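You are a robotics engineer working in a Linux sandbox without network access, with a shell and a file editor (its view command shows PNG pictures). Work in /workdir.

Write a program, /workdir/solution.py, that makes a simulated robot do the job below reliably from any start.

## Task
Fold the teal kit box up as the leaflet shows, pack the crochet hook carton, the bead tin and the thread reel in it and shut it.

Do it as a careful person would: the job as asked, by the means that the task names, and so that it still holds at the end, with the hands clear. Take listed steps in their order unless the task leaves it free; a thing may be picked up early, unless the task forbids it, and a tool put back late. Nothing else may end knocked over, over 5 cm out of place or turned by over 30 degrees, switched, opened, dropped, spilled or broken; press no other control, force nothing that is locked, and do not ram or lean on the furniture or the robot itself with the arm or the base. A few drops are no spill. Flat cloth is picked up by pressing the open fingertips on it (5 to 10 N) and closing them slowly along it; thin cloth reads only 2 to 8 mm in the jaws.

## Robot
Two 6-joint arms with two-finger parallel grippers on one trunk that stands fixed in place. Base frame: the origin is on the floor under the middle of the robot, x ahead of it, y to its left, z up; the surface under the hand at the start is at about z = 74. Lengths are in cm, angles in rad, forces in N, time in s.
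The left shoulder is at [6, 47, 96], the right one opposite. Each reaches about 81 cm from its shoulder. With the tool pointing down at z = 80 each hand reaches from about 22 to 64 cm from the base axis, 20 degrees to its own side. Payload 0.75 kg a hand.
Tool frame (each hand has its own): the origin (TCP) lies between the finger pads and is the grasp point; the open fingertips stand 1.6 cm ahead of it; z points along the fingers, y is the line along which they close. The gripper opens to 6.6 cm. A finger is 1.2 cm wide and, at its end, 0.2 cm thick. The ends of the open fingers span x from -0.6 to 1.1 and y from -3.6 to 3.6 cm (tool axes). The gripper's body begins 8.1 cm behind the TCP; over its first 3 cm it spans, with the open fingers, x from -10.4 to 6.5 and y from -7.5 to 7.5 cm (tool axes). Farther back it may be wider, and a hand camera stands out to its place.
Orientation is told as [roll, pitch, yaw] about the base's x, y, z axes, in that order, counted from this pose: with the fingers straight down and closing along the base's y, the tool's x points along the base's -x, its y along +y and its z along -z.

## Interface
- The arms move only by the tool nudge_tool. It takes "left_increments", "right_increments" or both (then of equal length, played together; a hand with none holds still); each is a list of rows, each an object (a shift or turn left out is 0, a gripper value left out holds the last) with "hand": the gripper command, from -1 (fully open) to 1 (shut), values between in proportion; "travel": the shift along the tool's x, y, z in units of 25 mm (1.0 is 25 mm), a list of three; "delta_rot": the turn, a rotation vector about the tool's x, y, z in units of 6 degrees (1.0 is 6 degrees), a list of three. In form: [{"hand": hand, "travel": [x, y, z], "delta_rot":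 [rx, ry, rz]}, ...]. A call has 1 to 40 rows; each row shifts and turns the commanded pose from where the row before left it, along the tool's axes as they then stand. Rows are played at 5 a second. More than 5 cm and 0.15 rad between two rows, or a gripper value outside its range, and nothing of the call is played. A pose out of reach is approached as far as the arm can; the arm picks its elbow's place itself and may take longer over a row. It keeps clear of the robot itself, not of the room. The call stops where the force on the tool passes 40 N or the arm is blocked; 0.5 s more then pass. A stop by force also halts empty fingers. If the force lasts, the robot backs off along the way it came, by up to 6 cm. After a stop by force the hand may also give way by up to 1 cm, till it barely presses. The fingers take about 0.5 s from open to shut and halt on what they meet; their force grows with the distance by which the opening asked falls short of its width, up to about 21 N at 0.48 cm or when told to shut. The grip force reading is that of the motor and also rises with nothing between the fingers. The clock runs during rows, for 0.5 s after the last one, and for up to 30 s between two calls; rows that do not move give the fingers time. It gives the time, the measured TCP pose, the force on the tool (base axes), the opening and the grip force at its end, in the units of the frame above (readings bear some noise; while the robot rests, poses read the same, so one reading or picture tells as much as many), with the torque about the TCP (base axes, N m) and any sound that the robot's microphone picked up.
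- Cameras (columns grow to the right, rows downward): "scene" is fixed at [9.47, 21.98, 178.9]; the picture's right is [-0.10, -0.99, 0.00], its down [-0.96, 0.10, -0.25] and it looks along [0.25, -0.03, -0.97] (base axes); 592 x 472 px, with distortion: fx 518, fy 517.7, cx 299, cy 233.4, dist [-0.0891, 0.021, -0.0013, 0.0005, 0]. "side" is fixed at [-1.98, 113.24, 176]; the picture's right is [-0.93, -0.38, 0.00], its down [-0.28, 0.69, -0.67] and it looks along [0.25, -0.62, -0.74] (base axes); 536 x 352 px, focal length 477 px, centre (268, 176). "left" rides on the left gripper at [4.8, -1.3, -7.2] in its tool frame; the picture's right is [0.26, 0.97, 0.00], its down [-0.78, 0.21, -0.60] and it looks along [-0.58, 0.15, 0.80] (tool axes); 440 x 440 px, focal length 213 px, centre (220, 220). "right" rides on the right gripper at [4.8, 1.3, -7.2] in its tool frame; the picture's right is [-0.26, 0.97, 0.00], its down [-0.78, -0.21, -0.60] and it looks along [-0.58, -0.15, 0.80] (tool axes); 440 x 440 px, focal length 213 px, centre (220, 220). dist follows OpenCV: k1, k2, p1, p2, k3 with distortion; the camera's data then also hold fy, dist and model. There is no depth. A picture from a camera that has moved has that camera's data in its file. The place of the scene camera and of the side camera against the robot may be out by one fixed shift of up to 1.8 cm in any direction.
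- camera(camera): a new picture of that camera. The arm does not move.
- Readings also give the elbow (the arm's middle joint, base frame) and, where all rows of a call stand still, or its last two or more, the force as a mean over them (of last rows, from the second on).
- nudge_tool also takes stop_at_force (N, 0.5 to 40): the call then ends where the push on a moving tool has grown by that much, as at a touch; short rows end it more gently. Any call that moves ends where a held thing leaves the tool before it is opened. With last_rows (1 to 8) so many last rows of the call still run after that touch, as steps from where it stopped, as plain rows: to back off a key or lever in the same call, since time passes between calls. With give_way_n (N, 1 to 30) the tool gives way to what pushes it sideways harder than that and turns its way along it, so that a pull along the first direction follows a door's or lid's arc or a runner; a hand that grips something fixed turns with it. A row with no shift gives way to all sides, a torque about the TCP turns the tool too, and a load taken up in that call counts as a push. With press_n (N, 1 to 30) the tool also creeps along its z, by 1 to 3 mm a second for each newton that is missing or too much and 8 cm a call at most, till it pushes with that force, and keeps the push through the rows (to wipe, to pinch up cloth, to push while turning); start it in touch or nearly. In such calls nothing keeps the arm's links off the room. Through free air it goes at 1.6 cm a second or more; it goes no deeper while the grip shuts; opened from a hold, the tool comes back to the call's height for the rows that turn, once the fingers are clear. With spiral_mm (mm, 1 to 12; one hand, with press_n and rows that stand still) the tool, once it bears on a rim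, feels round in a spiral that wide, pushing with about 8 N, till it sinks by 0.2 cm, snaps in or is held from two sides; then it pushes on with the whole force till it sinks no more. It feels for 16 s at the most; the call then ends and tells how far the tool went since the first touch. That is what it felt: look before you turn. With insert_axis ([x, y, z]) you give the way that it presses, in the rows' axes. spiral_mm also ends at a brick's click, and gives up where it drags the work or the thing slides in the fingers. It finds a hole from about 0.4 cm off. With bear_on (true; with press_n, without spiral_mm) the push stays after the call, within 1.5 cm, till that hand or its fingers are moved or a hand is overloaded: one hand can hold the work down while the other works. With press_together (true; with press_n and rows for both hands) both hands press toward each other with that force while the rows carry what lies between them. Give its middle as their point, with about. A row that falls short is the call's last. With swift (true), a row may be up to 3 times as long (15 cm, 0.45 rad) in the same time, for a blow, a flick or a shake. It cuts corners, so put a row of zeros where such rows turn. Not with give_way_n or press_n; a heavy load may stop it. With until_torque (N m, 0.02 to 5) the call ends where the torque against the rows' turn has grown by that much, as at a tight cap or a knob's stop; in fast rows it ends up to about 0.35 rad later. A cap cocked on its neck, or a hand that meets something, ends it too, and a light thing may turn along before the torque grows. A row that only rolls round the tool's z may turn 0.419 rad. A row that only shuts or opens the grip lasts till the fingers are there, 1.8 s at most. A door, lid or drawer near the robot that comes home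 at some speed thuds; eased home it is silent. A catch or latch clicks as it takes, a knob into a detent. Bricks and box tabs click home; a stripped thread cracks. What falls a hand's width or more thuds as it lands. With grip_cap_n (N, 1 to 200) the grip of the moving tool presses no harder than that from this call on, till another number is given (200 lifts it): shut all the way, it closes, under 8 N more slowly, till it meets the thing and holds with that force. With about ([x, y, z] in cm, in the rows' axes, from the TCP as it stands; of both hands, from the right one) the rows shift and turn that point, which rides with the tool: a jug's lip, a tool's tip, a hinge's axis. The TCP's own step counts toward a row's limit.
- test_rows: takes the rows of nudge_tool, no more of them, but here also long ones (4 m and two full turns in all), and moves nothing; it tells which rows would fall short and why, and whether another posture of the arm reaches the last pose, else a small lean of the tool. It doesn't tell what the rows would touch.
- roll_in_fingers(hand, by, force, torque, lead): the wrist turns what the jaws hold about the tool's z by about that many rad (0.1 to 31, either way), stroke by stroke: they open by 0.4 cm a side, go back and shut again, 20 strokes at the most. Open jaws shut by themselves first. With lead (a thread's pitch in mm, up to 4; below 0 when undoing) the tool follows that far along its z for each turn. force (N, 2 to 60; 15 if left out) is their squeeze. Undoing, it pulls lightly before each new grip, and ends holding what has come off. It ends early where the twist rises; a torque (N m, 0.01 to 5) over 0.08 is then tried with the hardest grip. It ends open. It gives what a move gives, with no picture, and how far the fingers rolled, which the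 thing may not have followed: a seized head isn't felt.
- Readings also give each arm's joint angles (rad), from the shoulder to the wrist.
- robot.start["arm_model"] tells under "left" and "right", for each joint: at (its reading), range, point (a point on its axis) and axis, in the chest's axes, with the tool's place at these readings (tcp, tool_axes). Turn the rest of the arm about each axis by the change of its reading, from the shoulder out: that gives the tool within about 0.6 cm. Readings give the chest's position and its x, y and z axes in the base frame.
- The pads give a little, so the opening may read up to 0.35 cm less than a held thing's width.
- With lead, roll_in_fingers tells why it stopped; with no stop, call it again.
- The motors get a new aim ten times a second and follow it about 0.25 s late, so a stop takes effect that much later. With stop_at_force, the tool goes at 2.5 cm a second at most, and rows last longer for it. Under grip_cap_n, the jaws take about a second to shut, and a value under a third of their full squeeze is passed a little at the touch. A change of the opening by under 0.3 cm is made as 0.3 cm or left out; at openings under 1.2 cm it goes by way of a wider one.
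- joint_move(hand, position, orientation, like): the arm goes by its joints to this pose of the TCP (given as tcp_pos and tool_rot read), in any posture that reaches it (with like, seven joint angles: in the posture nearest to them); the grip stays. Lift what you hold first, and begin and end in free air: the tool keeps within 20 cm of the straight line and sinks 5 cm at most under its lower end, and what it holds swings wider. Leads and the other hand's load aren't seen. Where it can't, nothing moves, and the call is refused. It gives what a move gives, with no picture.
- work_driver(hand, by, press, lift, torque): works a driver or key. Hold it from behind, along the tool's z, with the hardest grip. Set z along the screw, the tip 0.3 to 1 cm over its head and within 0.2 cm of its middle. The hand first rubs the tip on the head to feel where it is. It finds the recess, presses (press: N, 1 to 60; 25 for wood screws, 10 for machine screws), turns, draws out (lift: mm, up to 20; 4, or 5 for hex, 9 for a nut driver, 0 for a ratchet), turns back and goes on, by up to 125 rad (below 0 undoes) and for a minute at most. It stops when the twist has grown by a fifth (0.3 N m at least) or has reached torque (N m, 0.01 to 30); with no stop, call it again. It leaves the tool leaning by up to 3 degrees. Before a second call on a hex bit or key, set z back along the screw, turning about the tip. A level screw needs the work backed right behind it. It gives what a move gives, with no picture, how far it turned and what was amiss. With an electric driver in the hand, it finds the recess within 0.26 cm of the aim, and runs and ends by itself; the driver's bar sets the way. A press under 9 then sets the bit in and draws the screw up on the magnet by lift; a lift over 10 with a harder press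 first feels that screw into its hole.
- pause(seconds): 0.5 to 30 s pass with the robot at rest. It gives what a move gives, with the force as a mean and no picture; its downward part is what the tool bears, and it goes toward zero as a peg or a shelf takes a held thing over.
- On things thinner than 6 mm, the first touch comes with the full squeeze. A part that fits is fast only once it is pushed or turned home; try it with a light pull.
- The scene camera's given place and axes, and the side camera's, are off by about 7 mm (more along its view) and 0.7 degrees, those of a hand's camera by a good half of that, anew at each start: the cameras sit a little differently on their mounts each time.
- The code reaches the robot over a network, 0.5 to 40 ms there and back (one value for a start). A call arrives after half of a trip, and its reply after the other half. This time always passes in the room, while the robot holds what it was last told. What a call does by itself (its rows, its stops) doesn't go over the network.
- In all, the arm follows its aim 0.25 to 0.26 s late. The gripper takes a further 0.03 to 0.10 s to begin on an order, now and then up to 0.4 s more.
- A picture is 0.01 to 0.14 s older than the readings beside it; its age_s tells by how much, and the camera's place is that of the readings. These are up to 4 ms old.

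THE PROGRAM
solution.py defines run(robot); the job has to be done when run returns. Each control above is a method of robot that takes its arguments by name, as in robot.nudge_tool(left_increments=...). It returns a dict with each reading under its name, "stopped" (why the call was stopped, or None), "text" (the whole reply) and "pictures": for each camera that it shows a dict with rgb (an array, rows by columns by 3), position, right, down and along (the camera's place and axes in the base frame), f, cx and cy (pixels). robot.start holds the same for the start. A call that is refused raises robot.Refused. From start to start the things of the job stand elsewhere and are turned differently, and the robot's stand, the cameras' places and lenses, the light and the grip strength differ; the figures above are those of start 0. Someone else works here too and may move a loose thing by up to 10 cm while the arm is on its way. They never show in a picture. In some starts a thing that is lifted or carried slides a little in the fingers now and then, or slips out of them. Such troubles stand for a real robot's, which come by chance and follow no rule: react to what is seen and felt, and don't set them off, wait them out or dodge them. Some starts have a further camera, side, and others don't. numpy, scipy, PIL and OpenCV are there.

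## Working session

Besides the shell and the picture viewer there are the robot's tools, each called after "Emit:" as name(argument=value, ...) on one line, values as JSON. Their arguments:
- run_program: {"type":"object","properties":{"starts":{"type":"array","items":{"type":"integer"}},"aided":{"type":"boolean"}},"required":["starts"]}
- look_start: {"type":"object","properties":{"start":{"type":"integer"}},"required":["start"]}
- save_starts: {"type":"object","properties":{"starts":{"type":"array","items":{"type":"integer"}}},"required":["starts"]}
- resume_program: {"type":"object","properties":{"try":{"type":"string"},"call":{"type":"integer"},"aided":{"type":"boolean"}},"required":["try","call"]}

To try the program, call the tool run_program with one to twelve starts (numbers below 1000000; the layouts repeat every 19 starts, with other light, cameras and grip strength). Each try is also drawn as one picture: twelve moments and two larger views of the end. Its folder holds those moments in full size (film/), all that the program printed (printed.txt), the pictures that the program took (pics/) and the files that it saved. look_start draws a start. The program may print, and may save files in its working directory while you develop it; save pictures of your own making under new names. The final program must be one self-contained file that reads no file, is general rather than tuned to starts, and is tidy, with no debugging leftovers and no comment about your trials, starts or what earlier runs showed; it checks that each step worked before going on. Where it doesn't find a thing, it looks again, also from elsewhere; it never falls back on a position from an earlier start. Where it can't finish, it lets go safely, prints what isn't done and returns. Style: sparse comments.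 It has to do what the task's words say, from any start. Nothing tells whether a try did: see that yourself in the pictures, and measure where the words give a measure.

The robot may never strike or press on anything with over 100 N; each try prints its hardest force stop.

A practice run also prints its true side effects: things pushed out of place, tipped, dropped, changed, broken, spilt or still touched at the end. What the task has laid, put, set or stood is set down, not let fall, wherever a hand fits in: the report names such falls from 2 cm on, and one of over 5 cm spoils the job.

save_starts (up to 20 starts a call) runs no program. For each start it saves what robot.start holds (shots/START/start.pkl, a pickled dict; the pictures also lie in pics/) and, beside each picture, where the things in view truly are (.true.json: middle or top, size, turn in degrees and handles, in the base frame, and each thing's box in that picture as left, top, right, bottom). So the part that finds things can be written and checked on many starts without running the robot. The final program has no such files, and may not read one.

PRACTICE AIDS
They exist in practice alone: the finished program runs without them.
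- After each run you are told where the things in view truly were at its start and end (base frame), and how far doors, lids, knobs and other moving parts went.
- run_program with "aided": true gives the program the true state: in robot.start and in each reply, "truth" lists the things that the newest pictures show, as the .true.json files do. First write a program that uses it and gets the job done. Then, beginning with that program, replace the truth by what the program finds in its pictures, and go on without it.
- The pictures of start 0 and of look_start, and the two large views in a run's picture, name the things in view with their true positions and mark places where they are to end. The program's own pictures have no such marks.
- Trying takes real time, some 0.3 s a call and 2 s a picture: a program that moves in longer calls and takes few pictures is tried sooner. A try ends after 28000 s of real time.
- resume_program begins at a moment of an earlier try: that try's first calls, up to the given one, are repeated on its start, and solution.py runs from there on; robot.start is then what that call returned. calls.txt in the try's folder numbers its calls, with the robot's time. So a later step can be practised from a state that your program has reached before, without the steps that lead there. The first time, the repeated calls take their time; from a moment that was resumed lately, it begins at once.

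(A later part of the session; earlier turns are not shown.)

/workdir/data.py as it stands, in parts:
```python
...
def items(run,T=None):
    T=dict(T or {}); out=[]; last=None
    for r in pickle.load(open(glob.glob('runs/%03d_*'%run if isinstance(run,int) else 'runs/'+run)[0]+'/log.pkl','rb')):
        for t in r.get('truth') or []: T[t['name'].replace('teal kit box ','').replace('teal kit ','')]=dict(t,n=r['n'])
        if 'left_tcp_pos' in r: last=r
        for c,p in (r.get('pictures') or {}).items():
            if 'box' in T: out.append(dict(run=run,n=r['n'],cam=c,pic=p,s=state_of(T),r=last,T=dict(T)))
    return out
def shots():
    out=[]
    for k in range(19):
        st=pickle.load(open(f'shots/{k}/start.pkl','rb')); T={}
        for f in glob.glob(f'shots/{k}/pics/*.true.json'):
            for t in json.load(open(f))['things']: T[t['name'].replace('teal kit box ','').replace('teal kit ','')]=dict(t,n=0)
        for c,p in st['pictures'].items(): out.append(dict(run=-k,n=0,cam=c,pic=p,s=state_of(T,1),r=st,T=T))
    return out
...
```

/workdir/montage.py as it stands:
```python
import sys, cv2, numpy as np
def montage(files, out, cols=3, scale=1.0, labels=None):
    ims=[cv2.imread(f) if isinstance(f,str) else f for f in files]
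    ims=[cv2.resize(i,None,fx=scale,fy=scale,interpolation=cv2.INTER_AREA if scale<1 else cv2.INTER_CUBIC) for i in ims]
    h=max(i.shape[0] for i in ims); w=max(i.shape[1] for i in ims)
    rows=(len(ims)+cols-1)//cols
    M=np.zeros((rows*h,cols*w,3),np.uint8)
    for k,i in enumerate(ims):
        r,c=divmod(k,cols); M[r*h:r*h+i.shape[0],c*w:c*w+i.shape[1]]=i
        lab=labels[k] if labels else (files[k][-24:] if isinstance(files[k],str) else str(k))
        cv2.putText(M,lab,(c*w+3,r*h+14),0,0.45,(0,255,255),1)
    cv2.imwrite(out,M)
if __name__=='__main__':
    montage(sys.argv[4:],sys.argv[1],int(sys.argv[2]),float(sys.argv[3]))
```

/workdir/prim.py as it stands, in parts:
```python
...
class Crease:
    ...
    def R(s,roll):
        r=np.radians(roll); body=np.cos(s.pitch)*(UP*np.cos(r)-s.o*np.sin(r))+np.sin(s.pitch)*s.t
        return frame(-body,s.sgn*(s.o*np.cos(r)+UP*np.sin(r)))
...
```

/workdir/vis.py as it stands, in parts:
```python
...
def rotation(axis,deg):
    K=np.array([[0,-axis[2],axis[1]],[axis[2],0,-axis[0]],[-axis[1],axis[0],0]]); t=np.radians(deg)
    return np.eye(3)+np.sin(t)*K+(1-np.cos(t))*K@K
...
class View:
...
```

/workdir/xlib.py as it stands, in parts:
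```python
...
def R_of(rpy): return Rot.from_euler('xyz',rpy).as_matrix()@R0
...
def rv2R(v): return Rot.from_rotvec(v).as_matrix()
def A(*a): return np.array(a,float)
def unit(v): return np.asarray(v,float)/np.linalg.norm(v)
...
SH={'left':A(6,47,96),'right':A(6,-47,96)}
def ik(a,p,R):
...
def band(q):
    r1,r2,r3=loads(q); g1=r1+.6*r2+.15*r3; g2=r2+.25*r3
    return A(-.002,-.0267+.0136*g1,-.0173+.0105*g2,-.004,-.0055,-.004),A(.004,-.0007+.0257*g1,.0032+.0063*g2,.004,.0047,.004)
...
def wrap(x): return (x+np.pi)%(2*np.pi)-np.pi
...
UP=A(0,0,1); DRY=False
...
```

View /workdir/v/m.png

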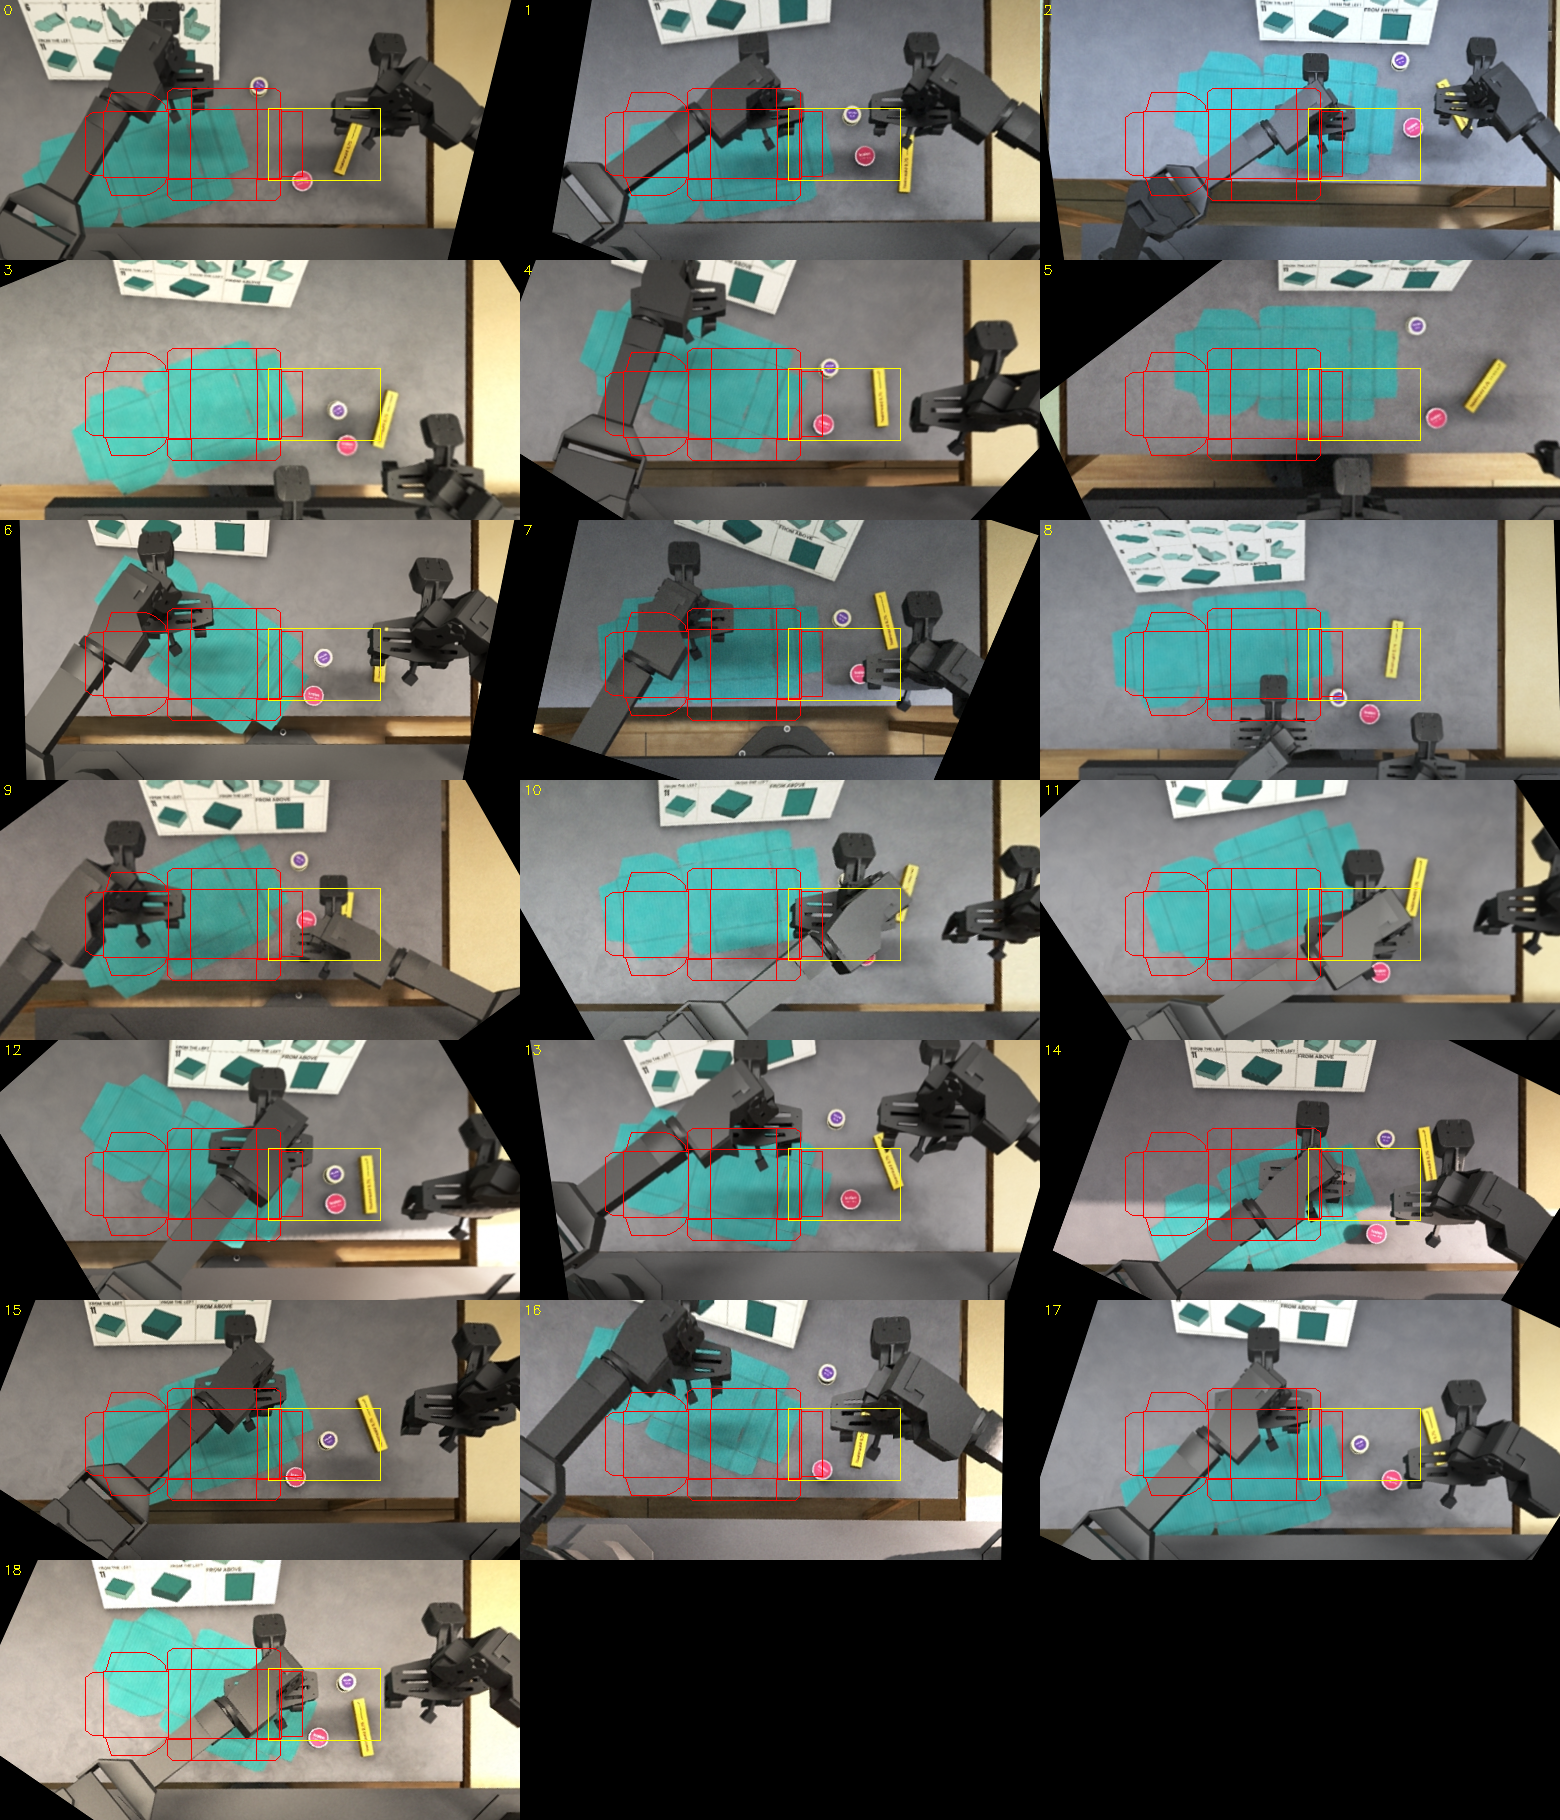

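```bash
cd /workdir; python3 - <<'EOF'
from data import *
for run in ('048_start4','048_start2','048_start15','048_start12','034_start8'):
    L=pickle.load(open('runs/%s/log.pkl'%run,'rb'))
    for a in SH:
        E=[]
        for i,r in enumerate(L[1:-1],1):
            if L[i+1].get('pictures') and a in L[i+1]['pictures'] and a+'_tcp_pos' in r:
                q=ik(a,A(*r[a+'_tcp_pos']),R_of(r[a+'_tool_rot']))[:6]; c=ik(a,*r['cmd'][a])[:6]; lo,hi=band(q); E.append((wrap(q-c)-(lo+hi)/2)/((hi-lo)/2))
        if E: E=np.array(E); print(run,a,len(E),'min',E.min(0).round(1),'max',E.max(0).round(1))
print(band(q))
print(L[5]['text'])
import re
for f in sorted(glob.glob('runs/*/log.pkl')):
    for r in pickle.load(open(f,'rb')):
        if r['stopped']: print(f[5:8],r['n'],r['stopped'][:150])
EOF
```

```text
048_start4 left 16 min [-3.2 -1.3 -2.6 -3.4 -1.3 -2.2] max [1.2 0.9 1.4 4.7 4.1 4.1]
048_start4 right 8 min [-2.2 -1.5 -3.3 -3.  -0.7 -4.5] max [ 0.5 -0.9  1.5  4.5  3.1  2.4]
048_start2 left 16 min [-1.3 -1.5 -2.2 -4.8 -1.3 -2. ] max [1.2 0.9 1.  0.5 2.5 3.6]
048_start2 right 8 min [-1.  -1.2 -1.5 -6.1 -0.4 -1. ] max [2.5 1.1 1.8 0.5 3.4 7. ]
048_start15 left 16 min [-2.  -1.4 -1.3 -4.3 -1.5 -5.8] max [1.3 1.  1.7 3.7 3.3 4. ]
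048_start15 right 8 min [-2.1 -1.3 -1.4 -3.4 -1.3 -2.5] max [1.3 0.8 1.4 1.4 1.9 3.1]
048_start12 left 16 min [-2.1 -1.1 -1.7 -6.4 -0.4 -1.3] max [1.2 1.1 1.2 3.1 3.2 6.2]
048_start12 right 8 min [-2.1 -1.7 -1.3 -4.  -0.5 -1.8] max [0.3 0.9 1.  1.6 1.4 4.8]
034_start8 left 20 min [-2.  -1.8 -0.4 -4.  -3.7 -2.8] max [1.  1.3 3.  2.9 1.6 3.9]
(array([-0.002     , -0.00800518, -0.00752453, -0.004     , -0.0055    ,
       -0.004     ]), array([0.004     , 0.03462772, 0.00906528, 0.004     , 0.0047    ,
       0.004     ]))
time_s: 12.3
left_tcp_pos: [32.91, 39.83, 95.78]
left_tool_rot: [-0.012, 0.0, -0.253]
left_contact_force: [4.6, -1.3, -1.2]
left_moment: [0.05, 0.04, 0.02]
left_finger_gap: 6.59
left_gripper_force: 0.1
left_joint angles: [0.251, -0.199, 0.0, 2.14, 0.014, 1.203, -0.007]
left_elbow: [5.9, 46.99, 126.61]
right_tcp_pos: [50.03, -26.87, 76.03]
right_tool_rot: [0.007, 0.007, -0.134]
right_contact_force: [2.2, 1.5, 4.6]
right_moment: [-0.22, 0.36, 0.03]
right_finger_gap: 2.53
right_gripper_force: 9.8
right_joint angles: [0.426, 0.738, 0.0, 1.484, 0.012, 0.923, 0.552]
right_elbow: [28.39, -36.91, 114.18]
right joints allow a turn about the tool's z of: [2.443, -3.491]
chest position: [0.01, -0.01, 95.99]
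chest axes: [[1.0, 0.0, 0.0], [0.0, 1.0, 0.0], [0.0, 0.0, 1.0]]
014 11 stopped in row 1 (left hand): the force on the tool passed its limit at 40 N (the readings are from after the stop); the commanded pose is now the mea
014 12 stopped in row 2 (left hand): the force on the tool passed its limit at 40 N (the readings are from after the stop); the commanded pose is now the mea
014 21 stopped in row 5 (left hand): the force on the tool passed its limit at 40 N (the readings are from after the stop); the commanded pose is now the mea
014 22 stopped in row 3 (left hand): the force on the tool passed its limit at 46 N (the readings are from after the stop); the commanded pose is now the mea
014 23 stopped in row 2 (left hand): the force on the tool passed its limit at 40 N (the readings are from after the stop); the commanded pose is now the mea
015 39 stopped in row 2 (left hand): the force on the tool passed its limit at 40 N (the readings are from after the stop); the commanded pose is now the mea
019 9 stopped in row 2 (left hand): the arm was blocked (hand on the robot's body); the commanded pose is now the measured one
023 29 stopped in row 12 (left hand): the force on the tool passed its limit at 40 N (the readings are from after the stop); the commanded pose is now the me
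023 44 stopped in row 1 (left hand): the force on the tool passed its limit at 40 N (the readings are from after the stop); the commanded pose is now the mea
028 75 stopped in row 3 (left hand): the force on the tool passed its limit at 42 N (the readings are from after the stop); the commanded pose is now the mea
028 92 stopped in row 3 (left hand): the force on the tool passed its limit at 41 N (the readings are from after the stop) (hand on the other arm); the comma
029 75 stopped in row 3 (left hand): the force on the tool passed its limit at 40 N (the readings are from after the stop); the commanded pose is now the mea
029 82 stopped in row 1 (left hand): the force on the tool passed its limit at 40 N (the readings are from after the stop); the commanded pose is now the mea
029 96 stopped in row 3 (left hand): the force on the tool passed its limit at 40 N (the readings are from after the stop); the commanded pose is now the mea
030 73 stopped in row 1 (left hand): the force on the tool passed its limit at 40 N (the readings are from after the stop); the commanded pose is now the mea
030 82 stopped in row 1 (left hand): the force on the tool passed its limit at 41 N (the readings are from after the stop); the commanded pose is now the mea
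030 91 stopped in row 1 (left hand): the force on the tool passed its limit at 40 N (the readings are from after the stop); the commanded pose is now the mea
030 99 stopped in row 1 (left hand): the force on the tool passed its limit at 40 N (the readings are from after the stop); the commanded pose is now the mea
031 52 stopped in row 4 (left hand): the force on the tool passed its limit at 40 N (the readings are from after the stop); the commanded pose is now the mea
031 63 stopped in row 4 (left hand): the held thing left the tool; the commanded pose is now the measured one
032 251 stopped in row 3 (left hand): the held thing left the tool; the commanded pose is now the measured one
033 72 stopped in row 1 (left hand): the force on the tool passed its limit at 40 N (the readings are from after the stop); the commanded pose is now the mea
034 61 stopped in row 1 (left hand): the held thing left the tool; the commanded pose is now the measured one
034 116 stopped in row 4 (left hand): the held thing left the tool; the commanded pose is now the measured one
034 117 stopped in row 5 (left hand): the force on the tool passed its limit at 40 N (the readings are from after the stop); the commanded pose is now the mea
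035 133 stopped in row 6 (left hand): the arm was blocked (hand on the other arm); the commanded pose is now the measured one
036 216 stopped in row 4 (right hand): the force on the tool passed its limit at 40 N (the readings are from after the stop); the commanded pose is now the me
036 217 stopped in row 5 (right hand): the force on the tool passed its limit at 40 N (the readings are from after the stop); the commanded pose is now the me
037 220 stopped in row 4 (right hand): the held thing left the tool; the commanded pose is now the measured one
037 221 stopped in row 3 (right hand): the held thing left the tool; the commanded pose is now the measured one
038 214 stopped in row 4 (right hand): the force on the tool passed its limit at 40 N (the readings are from after the stop); the commanded pose is now the me
038 221 stopped in row 2 (left hand): the force on the tool passed its limit at 44 N (the readings are from after the stop); the commanded pose is now the mea
039 169 stopped in row 10 (left hand): the force on the tool passed its limit at 40 N (the readings are from after the stop); the commanded pose is now the me
039 170 stopped in row 6 (left hand): the force on the tool passed its limit at 40 N (the readings are from after the stop); the commanded pose is now the mea
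039 171 stopped in row 6 (left hand): the force on the tool passed its limit at 40 N (the readings are from after the stop); the commanded pose is now the mea
039 172 stopped in row 6 (left hand): the force on the tool passed its limit at 40 N (the readings are from after the stop); the commanded pose is now the mea
039 173 stopped in row 6 (left hand): the force on the tool passed its limit at 40 N (the readings are from after the stop); the commanded pose is now the mea
039 183 stopped in row 4 (left hand): the force on the tool passed its limit at 40 N (the readings are from after the stop); the commanded pose is now the mea
040 182 stopped in row 10 (left hand): the force on the tool passed its limit at 40 N (the readings are from after the stop); the commanded pose is now the me
040 183 stopped in row 11 (left hand): the held thing left the tool; the commanded pose is now the measured one
040 184 stopped in row 6 (left hand): the force on the tool passed its limit at 40 N (the readings are from after the stop); the commanded pose is now the mea
040 189 stopped in row 8 (left hand): the force on the tool passed its limit at 40 N (the readings are from after the stop); the commanded pose is now the mea
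040 228 stopped in row 15 (right hand): the held thing left the tool; the commanded pose is now the measured one
040 229 stopped in row 2 (right hand): the held thing left the tool; the commanded pose is now the measured one
040 230 stopped in row 2 (right hand): the held thing left the tool; the commanded pose is now the measured one
041 234 stopped in row 2 (left hand): the force on the tool passed its limit at 41 N (the readings are from after the stop); the commanded pose is now the mea
042 310 stopped in row 4 (left hand): the held thing left the tool; the commanded pose is now the measured one
042 335 stopped in row 2 (left hand): the force on the tool passed its limit at 40 N (the readings are from after the stop); the commanded pose is now the mea
```

```bash
cd /workdir; python3 - <<'EOF'
from data import *
from montage import montage
out=pickle.load(open('v/cal1.pkl','rb')); ims=[]
for run in list(out)[:3]:
  for a in SH:
    M=np.percentile([o['pic']['rgb'] for o in out[run] if o['a']==a],70,axis=0)
    M=(255*(M/255)**.6).astype(np.uint8)
    if a=='right': M=M[:,::-1]
    ims.append(cv2.resize(M[120:290,70:370,::-1].copy(),None,fx=2.6,fy=2.6,interpolation=cv2.INTER_CUBIC))
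montage(ims,'v/m.png',2,1)
EOF
```

```text
(no output)
```

View /workdir/v/m.png

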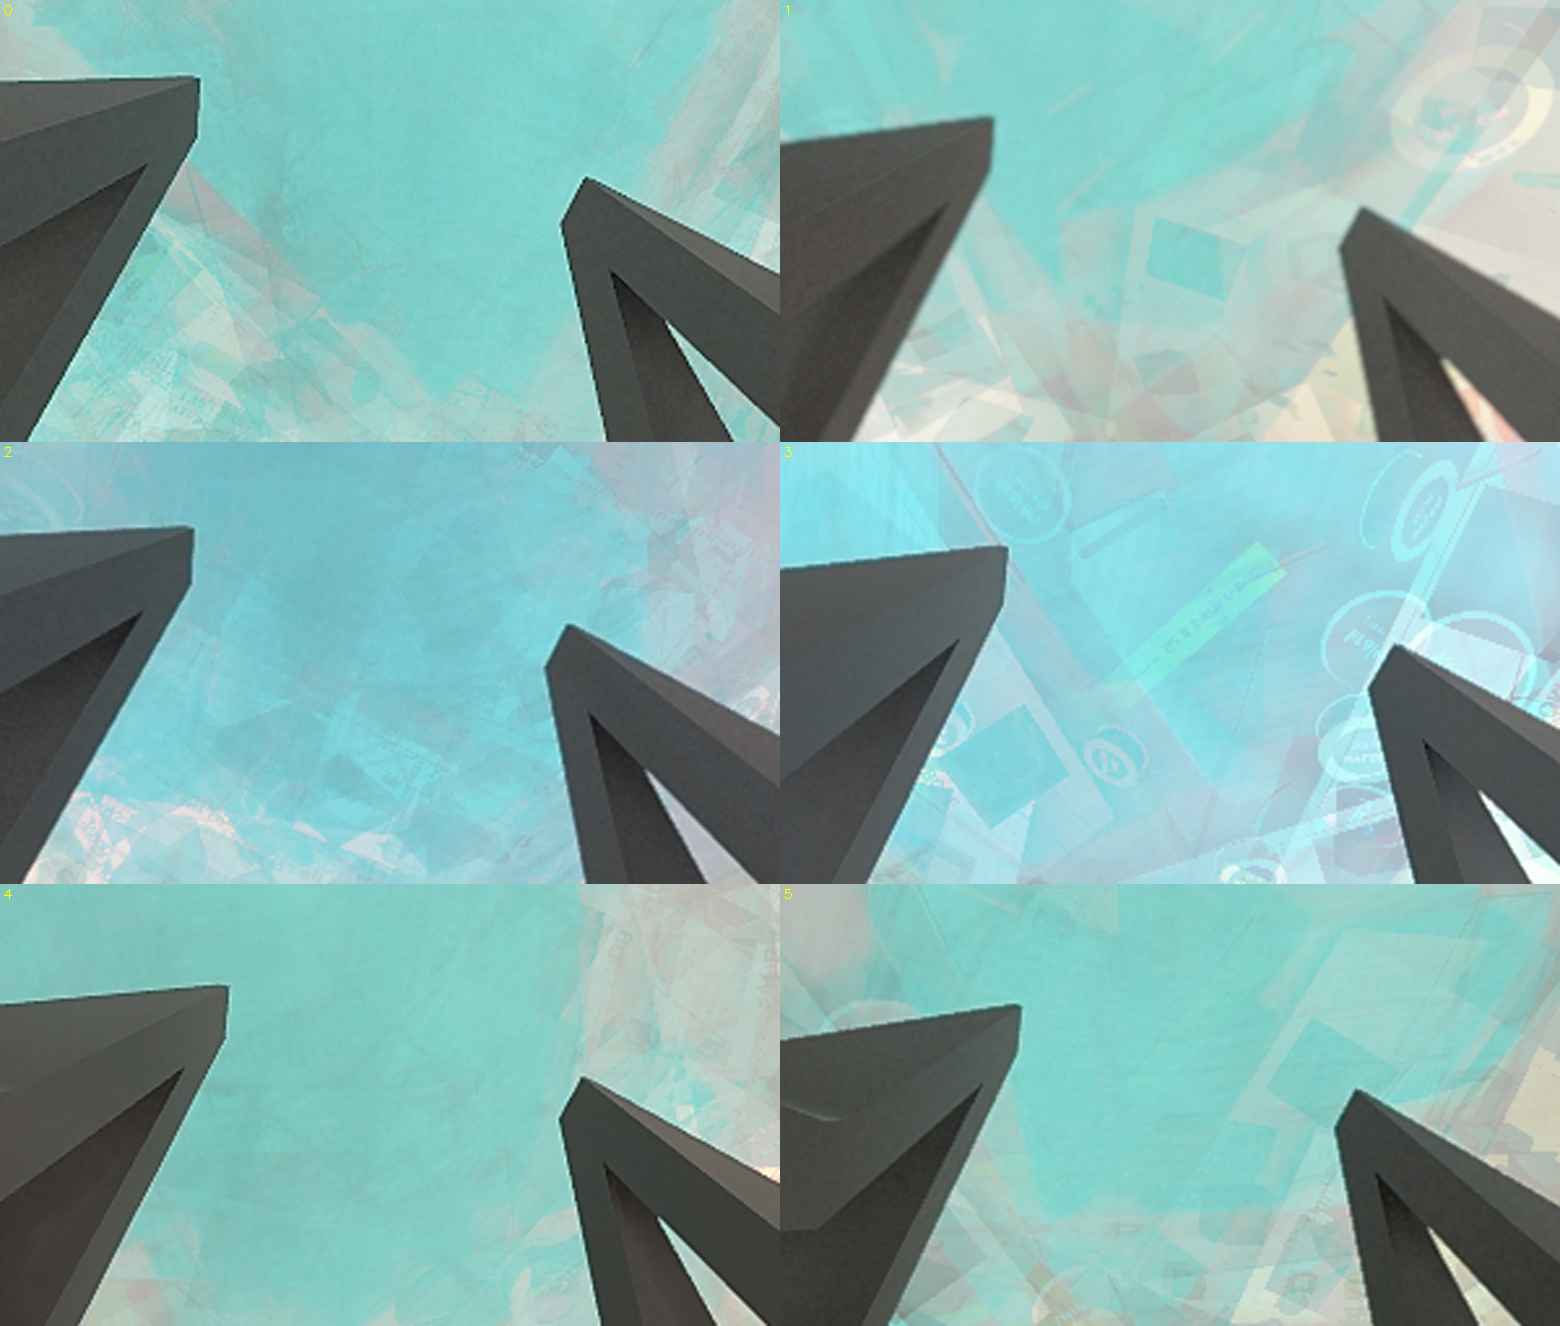

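```bash
cd /workdir; python3 - <<'EOF'
from data import *
for a in SH:
    M=[];Q=[]
    for d in shots():
        if d['cam']!=a: continue
        p,S=A(*d['r'][a+'_tcp_pos']),R_of(d['r'][a+'_tool_rot']); v=View(d['pic']); M.append(S.T@(v.C-p)); Q.append(v.R@S)
    print(np.mean(M,0).round(3),np.std(M,0).round(3)); print(np.mean(Q,0).round(4),np.std(Q,0).max())
out=pickle.load(open('v/cal1.pkl','rb'))
for o in out['048_start4'][1:10]:
    S=o['R0'].T@np.mean(Q,0)*0
    print(o['a'],(o['S'].T@(o['C0']-o['p'])).round(2),(o['R0']@o['S'])[2].round(3),o['pic']['age_s'])
EOF
```

```text
[ 4.796 -1.262 -7.209] [0.083 0.068 0.014]
[[ 2.564e-01  9.666e-01  3.000e-04]
 [-7.757e-01  2.060e-01 -5.965e-01]
 [-5.766e-01  1.527e-01  8.026e-01]] 0.0011799867056698852
[ 4.819  1.26  -7.344] [0.04  0.039 0.025]
[[-2.558e-01  9.667e-01  6.000e-04]
 [-7.758e-01 -2.049e-01 -5.968e-01]
 [-5.768e-01 -1.532e-01  8.024e-01]] 0.0013736792364729992
left [ 4.7  -1.26 -7.21] [-0.576  0.154  0.803] 0.047
left [ 4.74 -1.28 -7.13] [-0.578  0.154  0.802] 0.032
left [ 4.8  -1.4  -7.19] [-0.577  0.152  0.803] 0.035
left [ 4.76 -1.16 -7.31] [-0.576  0.152  0.803] 0.025
left [ 4.85 -1.17 -7.17] [-0.576  0.153  0.803] 0.036
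left [ 4.89 -1.19 -7.17] [-0.576  0.153  0.803] 0.042
left [ 4.84 -1.22 -7.14] [-0.577  0.153  0.802] 0.044
left [ 4.81 -1.22 -7.12] [-0.577  0.154  0.802] 0.031
left [ 4.75 -1.35 -7.17] [-0.575  0.153  0.803] 0.023
```

```bash
cd /workdir; cat > t_tip.py <<'EOF'
from data import *
from scipy.optimize import least_squares
def tips(pics,mount):
    gray=np.percentile([p['rgb'].max(2) for p in pics],70,axis=0).astype(np.float32); out=[]; p=pics[0]
    pix=lambda X:(lambda Y:Y[:2]/Y[2]*p['f']+A(p['cx'],p['cy'])-.5)(mount[1]@(X-mount[0]))
    for s in (-1,1):
        tip,root=pix(A(.25,3.4*s,1.6)),pix(A(.25,3.9*s,-.5)); d=unit(tip-root); x0,y0=np.int32(tip)-45
        g=cv2.resize(gray[y0:y0+90,x0:x0+90],None,fx=3,fy=3,interpolation=cv2.INTER_LINEAR); lo,hi=np.percentile(g,[8,60])
        n,lab,st,_=cv2.connectedComponentsWithStats((g<lo+.4*(hi-lo)).astype(np.uint8))
        Q=(np.argwhere(lab==1+st[1:,4].argmax())[:,::-1]+.5)/3-.5+A(x0,y0)
        out.append(np.mean([Q[(Q@rotation(UP,t)[:2,:2]@d).argmax()] for t in (-42,42)],0))
    return np.array(out)
M={'left':(A(4.8,-1.3,-7.2),np.array([[.2564,.9666,0],[-.7757,.206,-.5965],[-.5766,.1527,.8026]])),'right':(A(4.8,1.3,-7.2),np.array([[-.2564,.9666,0],[-.7757,-.206,-.5965],[-.5766,-.1527,.8026]]))}
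def solve(uv,m,X=A(.25,3.4,1.6)):
    def f(x):
        Y=(np.array([X*A(1,-1,1),X])-m[0]-x[:3])@(m[1]@rv2R(np.radians(x[3:])).T).T
        return np.r_[(Y[:,:2]/Y[:,2:]*213.3+219.5-uv).ravel()/.7,x[:3]/.4,x[3:]/.3]
    s=least_squares(f,np.zeros(6)); return s.x,s.fun[:4]
if __name__=='__main__':
  for a in SH:
    X=np.array([np.r_[solve(tips([d['pic']],M[a]),M[a])] for d in shots() if d['cam']==a]); print(a,np.median(X,0).round(2),X.std(0).round(2))
  out=pickle.load(open('v/cal1.pkl','rb'))
  for run,O in out.items():
    for a in SH: print(run,a,np.r_[solve(tips([o['pic'] for o in O if o['a']==a],M[a]),M[a])].round(2))
EOF
python3 t_tip.py
```

```text
left [-0.02  0.08 -0.17  0.04 -0.01 -0.12 -0.06  0.34  0.09 -0.4 ] [0.24 0.22 0.39 0.37 0.02 0.71 0.66 2.3  0.71 2.55]
right [ 0.   -0.01  0.09  0.01 -0.    0.07 -0.03 -0.24 -0.    0.22] [0.37 0.41 0.58 0.34 0.02 0.72 0.59 2.25 0.52 2.03]
048_start4 left [-0.42  0.12  0.03  0.04 -0.04 -0.11 -0.02  0.36  0.02 -0.34]
048_start4 right [ 0.17  0.15 -0.04 -0.02  0.01  0.01 -0.04 -0.06  0.06  0.02]
048_start2 left [-0.19  0.25 -0.17  0.01 -0.02 -0.08 -0.04  0.23  0.09 -0.19]
048_start2 right [-0.26  0.45  0.35 -0.09 -0.01  0.04  0.1  -0.26  0.    0.22]
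048_start15 left [ 0.12 -0.27 -0.55  0.09 -0.01 -0.15 -0.33  0.5   0.31 -0.52]
048_start15 right [ 0.48  0.45 -0.83 -0.16  0.    0.26 -0.59 -0.93  0.6   0.85]
048_start12 left [ 0.27  0.16 -0.66  0.02 -0.01 -0.11 -0.27  0.28  0.35 -0.26]
048_start12 right [ 0.17 -0.59  0.16  0.03  0.02  0.08 -0.07 -0.17 -0.05  0.14]
```

```bash
cd /workdir; python3 - <<'EOF'
from data import *
np.set_printoptions(linewidth=200,suppress=True)
for run in ('048_start4','048_start12'):
    L=pickle.load(open('runs/%s/log.pkl'%run,'rb')); a='left'; prev=None
    for i,r in enumerate(L[:-1]):
        if a+'_tcp_pos' not in r: continue
        q=ik(a,A(*r[a+'_tcp_pos']),R_of(r[a+'_tool_rot']))[:6]; c=ik(a,*r['cmd'][a])[:6]
        if L[i+1].get('pictures') and a in L[i+1]['pictures']:
            p,R=r['cmd'][a]; print(np.degrees(wrap(q-c)).round(1),np.degrees(wrap(q-prev)).round(0),'pos',(A(*r[a+'_tcp_pos'])-p).round(2),'rot',np.degrees(Rot.from_matrix(R_of(r[a+'_tool_rot'])@R.T).as_rotvec()).round(1))
        prev=q
    print()
EOF
```

```text
[ 0.  -1.1 -0.4  0.1  1.2  0.2] [-38.  -1.  36.  44. -46. -95.] pos [0.3  0.04 0.95] rot [-0.1 -0.9  0.4]
[-0.1 -0.6  0.7  0.7 -0.2  0.2] [  9.  25. -55. -40.  39. -37.] pos [-0.05  0.22  0.21] rot [ 0.4 -0.5 -0.5]
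[-0.  -0.8 -0.7  0.2  0.7 -0.5] [  45.   -7.   35.  -47.    7. -152.] pos [ 0.3  -0.    0.81] rot [ 0.  -0.7 -0.2]
[-0.   0.3 -0.3  0.2  0.2 -0.3] [-46.  -3.  -8.  74. -11. -32.] pos [ 0.08 -0.04 -0.06] rot [ 0.2 -0.1  0.2]
[ 0.3 -0.5 -0.3  0.3 -0.1 -0.4] [-14.   4.   3.   8.  17.  25.] pos [ 0.33 -0.12  0.41] rot [-0.9 -0.9  0.3]
[ 0.   1.  -0.1  0.3  0.3  0.1] [ 13. -22.  33.  33. -45. -84.] pos [ 0.05  0.13 -0.49] rot [ 1.1  0.3 -0.1]
[ 0.1 -0.5  0.1  0.5  0.2 -0.4] [-11.  20. -27. -28.  28.  30.] pos [0.22 0.05 0.44] rot [-0.3 -0.8  0.2]
[-0.3 -0.3 -1.2  1.   0.7 -0.5] [   6.    6.  -27.  -48.   -5. -119.] pos [ 0.3  -0.31  0.78] rot [-0.1 -1.1 -0.2]
[-0.5 -0.4 -0.5 -0.2 -0.  -0. ] [ 61. -12.  30. -33.  -1. 157.] pos [ 0.37 -0.34  0.48] rot [-0.1 -0.9 -0.3]
[-0.  -1.2 -0.5 -0.2  0.8  0.3] [-33. -11.  21.  67. -33.  13.] pos [ 0.37 -0.09  0.9 ] rot [-0.2 -0.9  0.1]
[ 0.  -0.8  0.4  1.1  0.5 -0.4] [-22.  -3. -10. -28.  -3. 158.] pos [-0.04  0.37  0.29] rot [ 0.6 -0.4 -0.2]
[-0.1 -0.9 -0.4 -0.1  0.2  0. ] [  16.    9.   -7.   35.   24. -153.] pos [ 0.23 -0.26  0.78] rot [-0.6 -0.9 -0. ]
[-0.1 -0.7  0.  -0.8  0.5  0.9] [  42.   -7.   29. -114.    0.   -3.] pos [ 0.22 -0.18  0.58] rot [-0.5 -1.4 -0.2]
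[-0.  -0.9 -0.6  0.   0.8  0.4] [-67.   1.  -7. 140. -20. -59.] pos [ 0.42 -0.3   0.85] rot [-0.4 -1.1  0. ]
[-0.4 -0.8  0.1  0.7 -0.4  0. ] [  15.    0.  -24.  -82.   18. -116.] pos [ 0.03 -0.12  0.48] rot [-0.2 -1.3 -0.7]
[ 0.1 -0.6  0.6  0.7  0.  -0.4] [-24.  26. -37.  36.  24.  29.] pos [0.17 0.28 0.32] rot [ 0.2 -0.7  0.2]

[ 0.1 -0.5  0.6  0.1 -0.1 -0.1] [-15.  43. -38.  33.   5. 126.] pos [0.   0.18 0.18] rot [-0.  -0.1  0.1]
[-0.2  1.8 -0.6  0.5  0.4  0. ] [  2. -15.  23. -29. -20. 122.] pos [ 0.    0.01 -1.29] rot [ 1.6  0.6 -0.3]
[-0.2 -0.3 -0.6 -0.1  0.7  0. ] [  48.   -3.   29.  -48.   10. -150.] pos [ 0.16 -0.21  0.49] rot [-0.5 -0.4 -0.5]
[ 0.1  0.2 -0.4 -0.1  0.2  0.2] [-48.  -4.  -6.  75. -11. -34.] pos [ 0.14 -0.04  0.01] rot [0.  0.1 0. ]
[-0.   0.9 -0.3  0.  -0.1  0.2] [ -1. -18.  35.  41. -27. -60.] pos [ 0.04 -0.09 -0.43] rot [ 0.6  0.4 -0.2]
[ 0.1 -0.6 -0.3 -0.   0.8  0.1] [-11.  20. -25. -29.  28.  30.] pos [0.14 0.04 0.58] rot [-0.  -0.4  0.5]
[-0.2 -0.7 -0.3 -0.3  0.4  0.3] [ 68.  -4.  -1. -80.  -6.  39.] pos [ 0.15 -0.22  0.62] rot [-0.4 -0.7 -0.4]
[-0.  -0.8 -0.8 -0.7  0.6  0.7] [-33. -12.  22.  67. -34.  13.] pos [ 0.45 -0.29  0.78] rot [-0.5 -0.7  0.1]
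[ 0.1 -0.6  0.4  0.7  0.3 -0.3] [-24.  -6.  -6. -28.  -4. 158.] pos [0.   0.33 0.18] rot [ 0.3 -0.3 -0. ]
[ 0.1 -0.6 -0.7 -0.4  0.4  0.1] [  18.   12.  -12.   35.   26. -153.] pos [ 0.28 -0.18  0.7 ] rot [-0.6 -0.7  0.4]
[-0.3 -0.5 -0.7 -0.3  0.9  0. ] [  43.   -7.   29. -113.    1.   -4.] pos [ 0.41 -0.31  0.7 ] rot [-0.8 -1.1 -0.5]
[ 0.3 -0.4  0.1 -0.2 -0.   0.1] [ -36.   15.  -52.   55.   22. -151.] pos [0.12 0.1  0.32] rot [-0.4 -0.3  0.2]
[ 0.   1.4 -0.8 -0.1  0.7  0.4] [  5. -15.  25.  -3. -22. -44.] pos [ 0.06 -0.1  -0.58] rot [ 0.2  1.1 -0.5]
[-0.2 -0.5 -0.6 -0.2  0.7 -0. ] [ 25.   5.  11. -33.  -3.  -5.] pos [ 0.32 -0.27  0.66] rot [-0.6 -0.7 -0.4]
[ 0.2 -0.9 -0.7 -1.5  0.2  1.4] [-58.   1.   2. 134. -24. -67.] pos [ 0.4  -0.29  0.89] rot [-0.8 -0.5  0.4]
[ 0.  -0.5 -0.8 -0.1  0.6  0.3] [  24.    3.  -25.  -87.   33. -139.] pos [ 0.32 -0.24  0.73] rot [-0.6 -0.6 -0.3]
```

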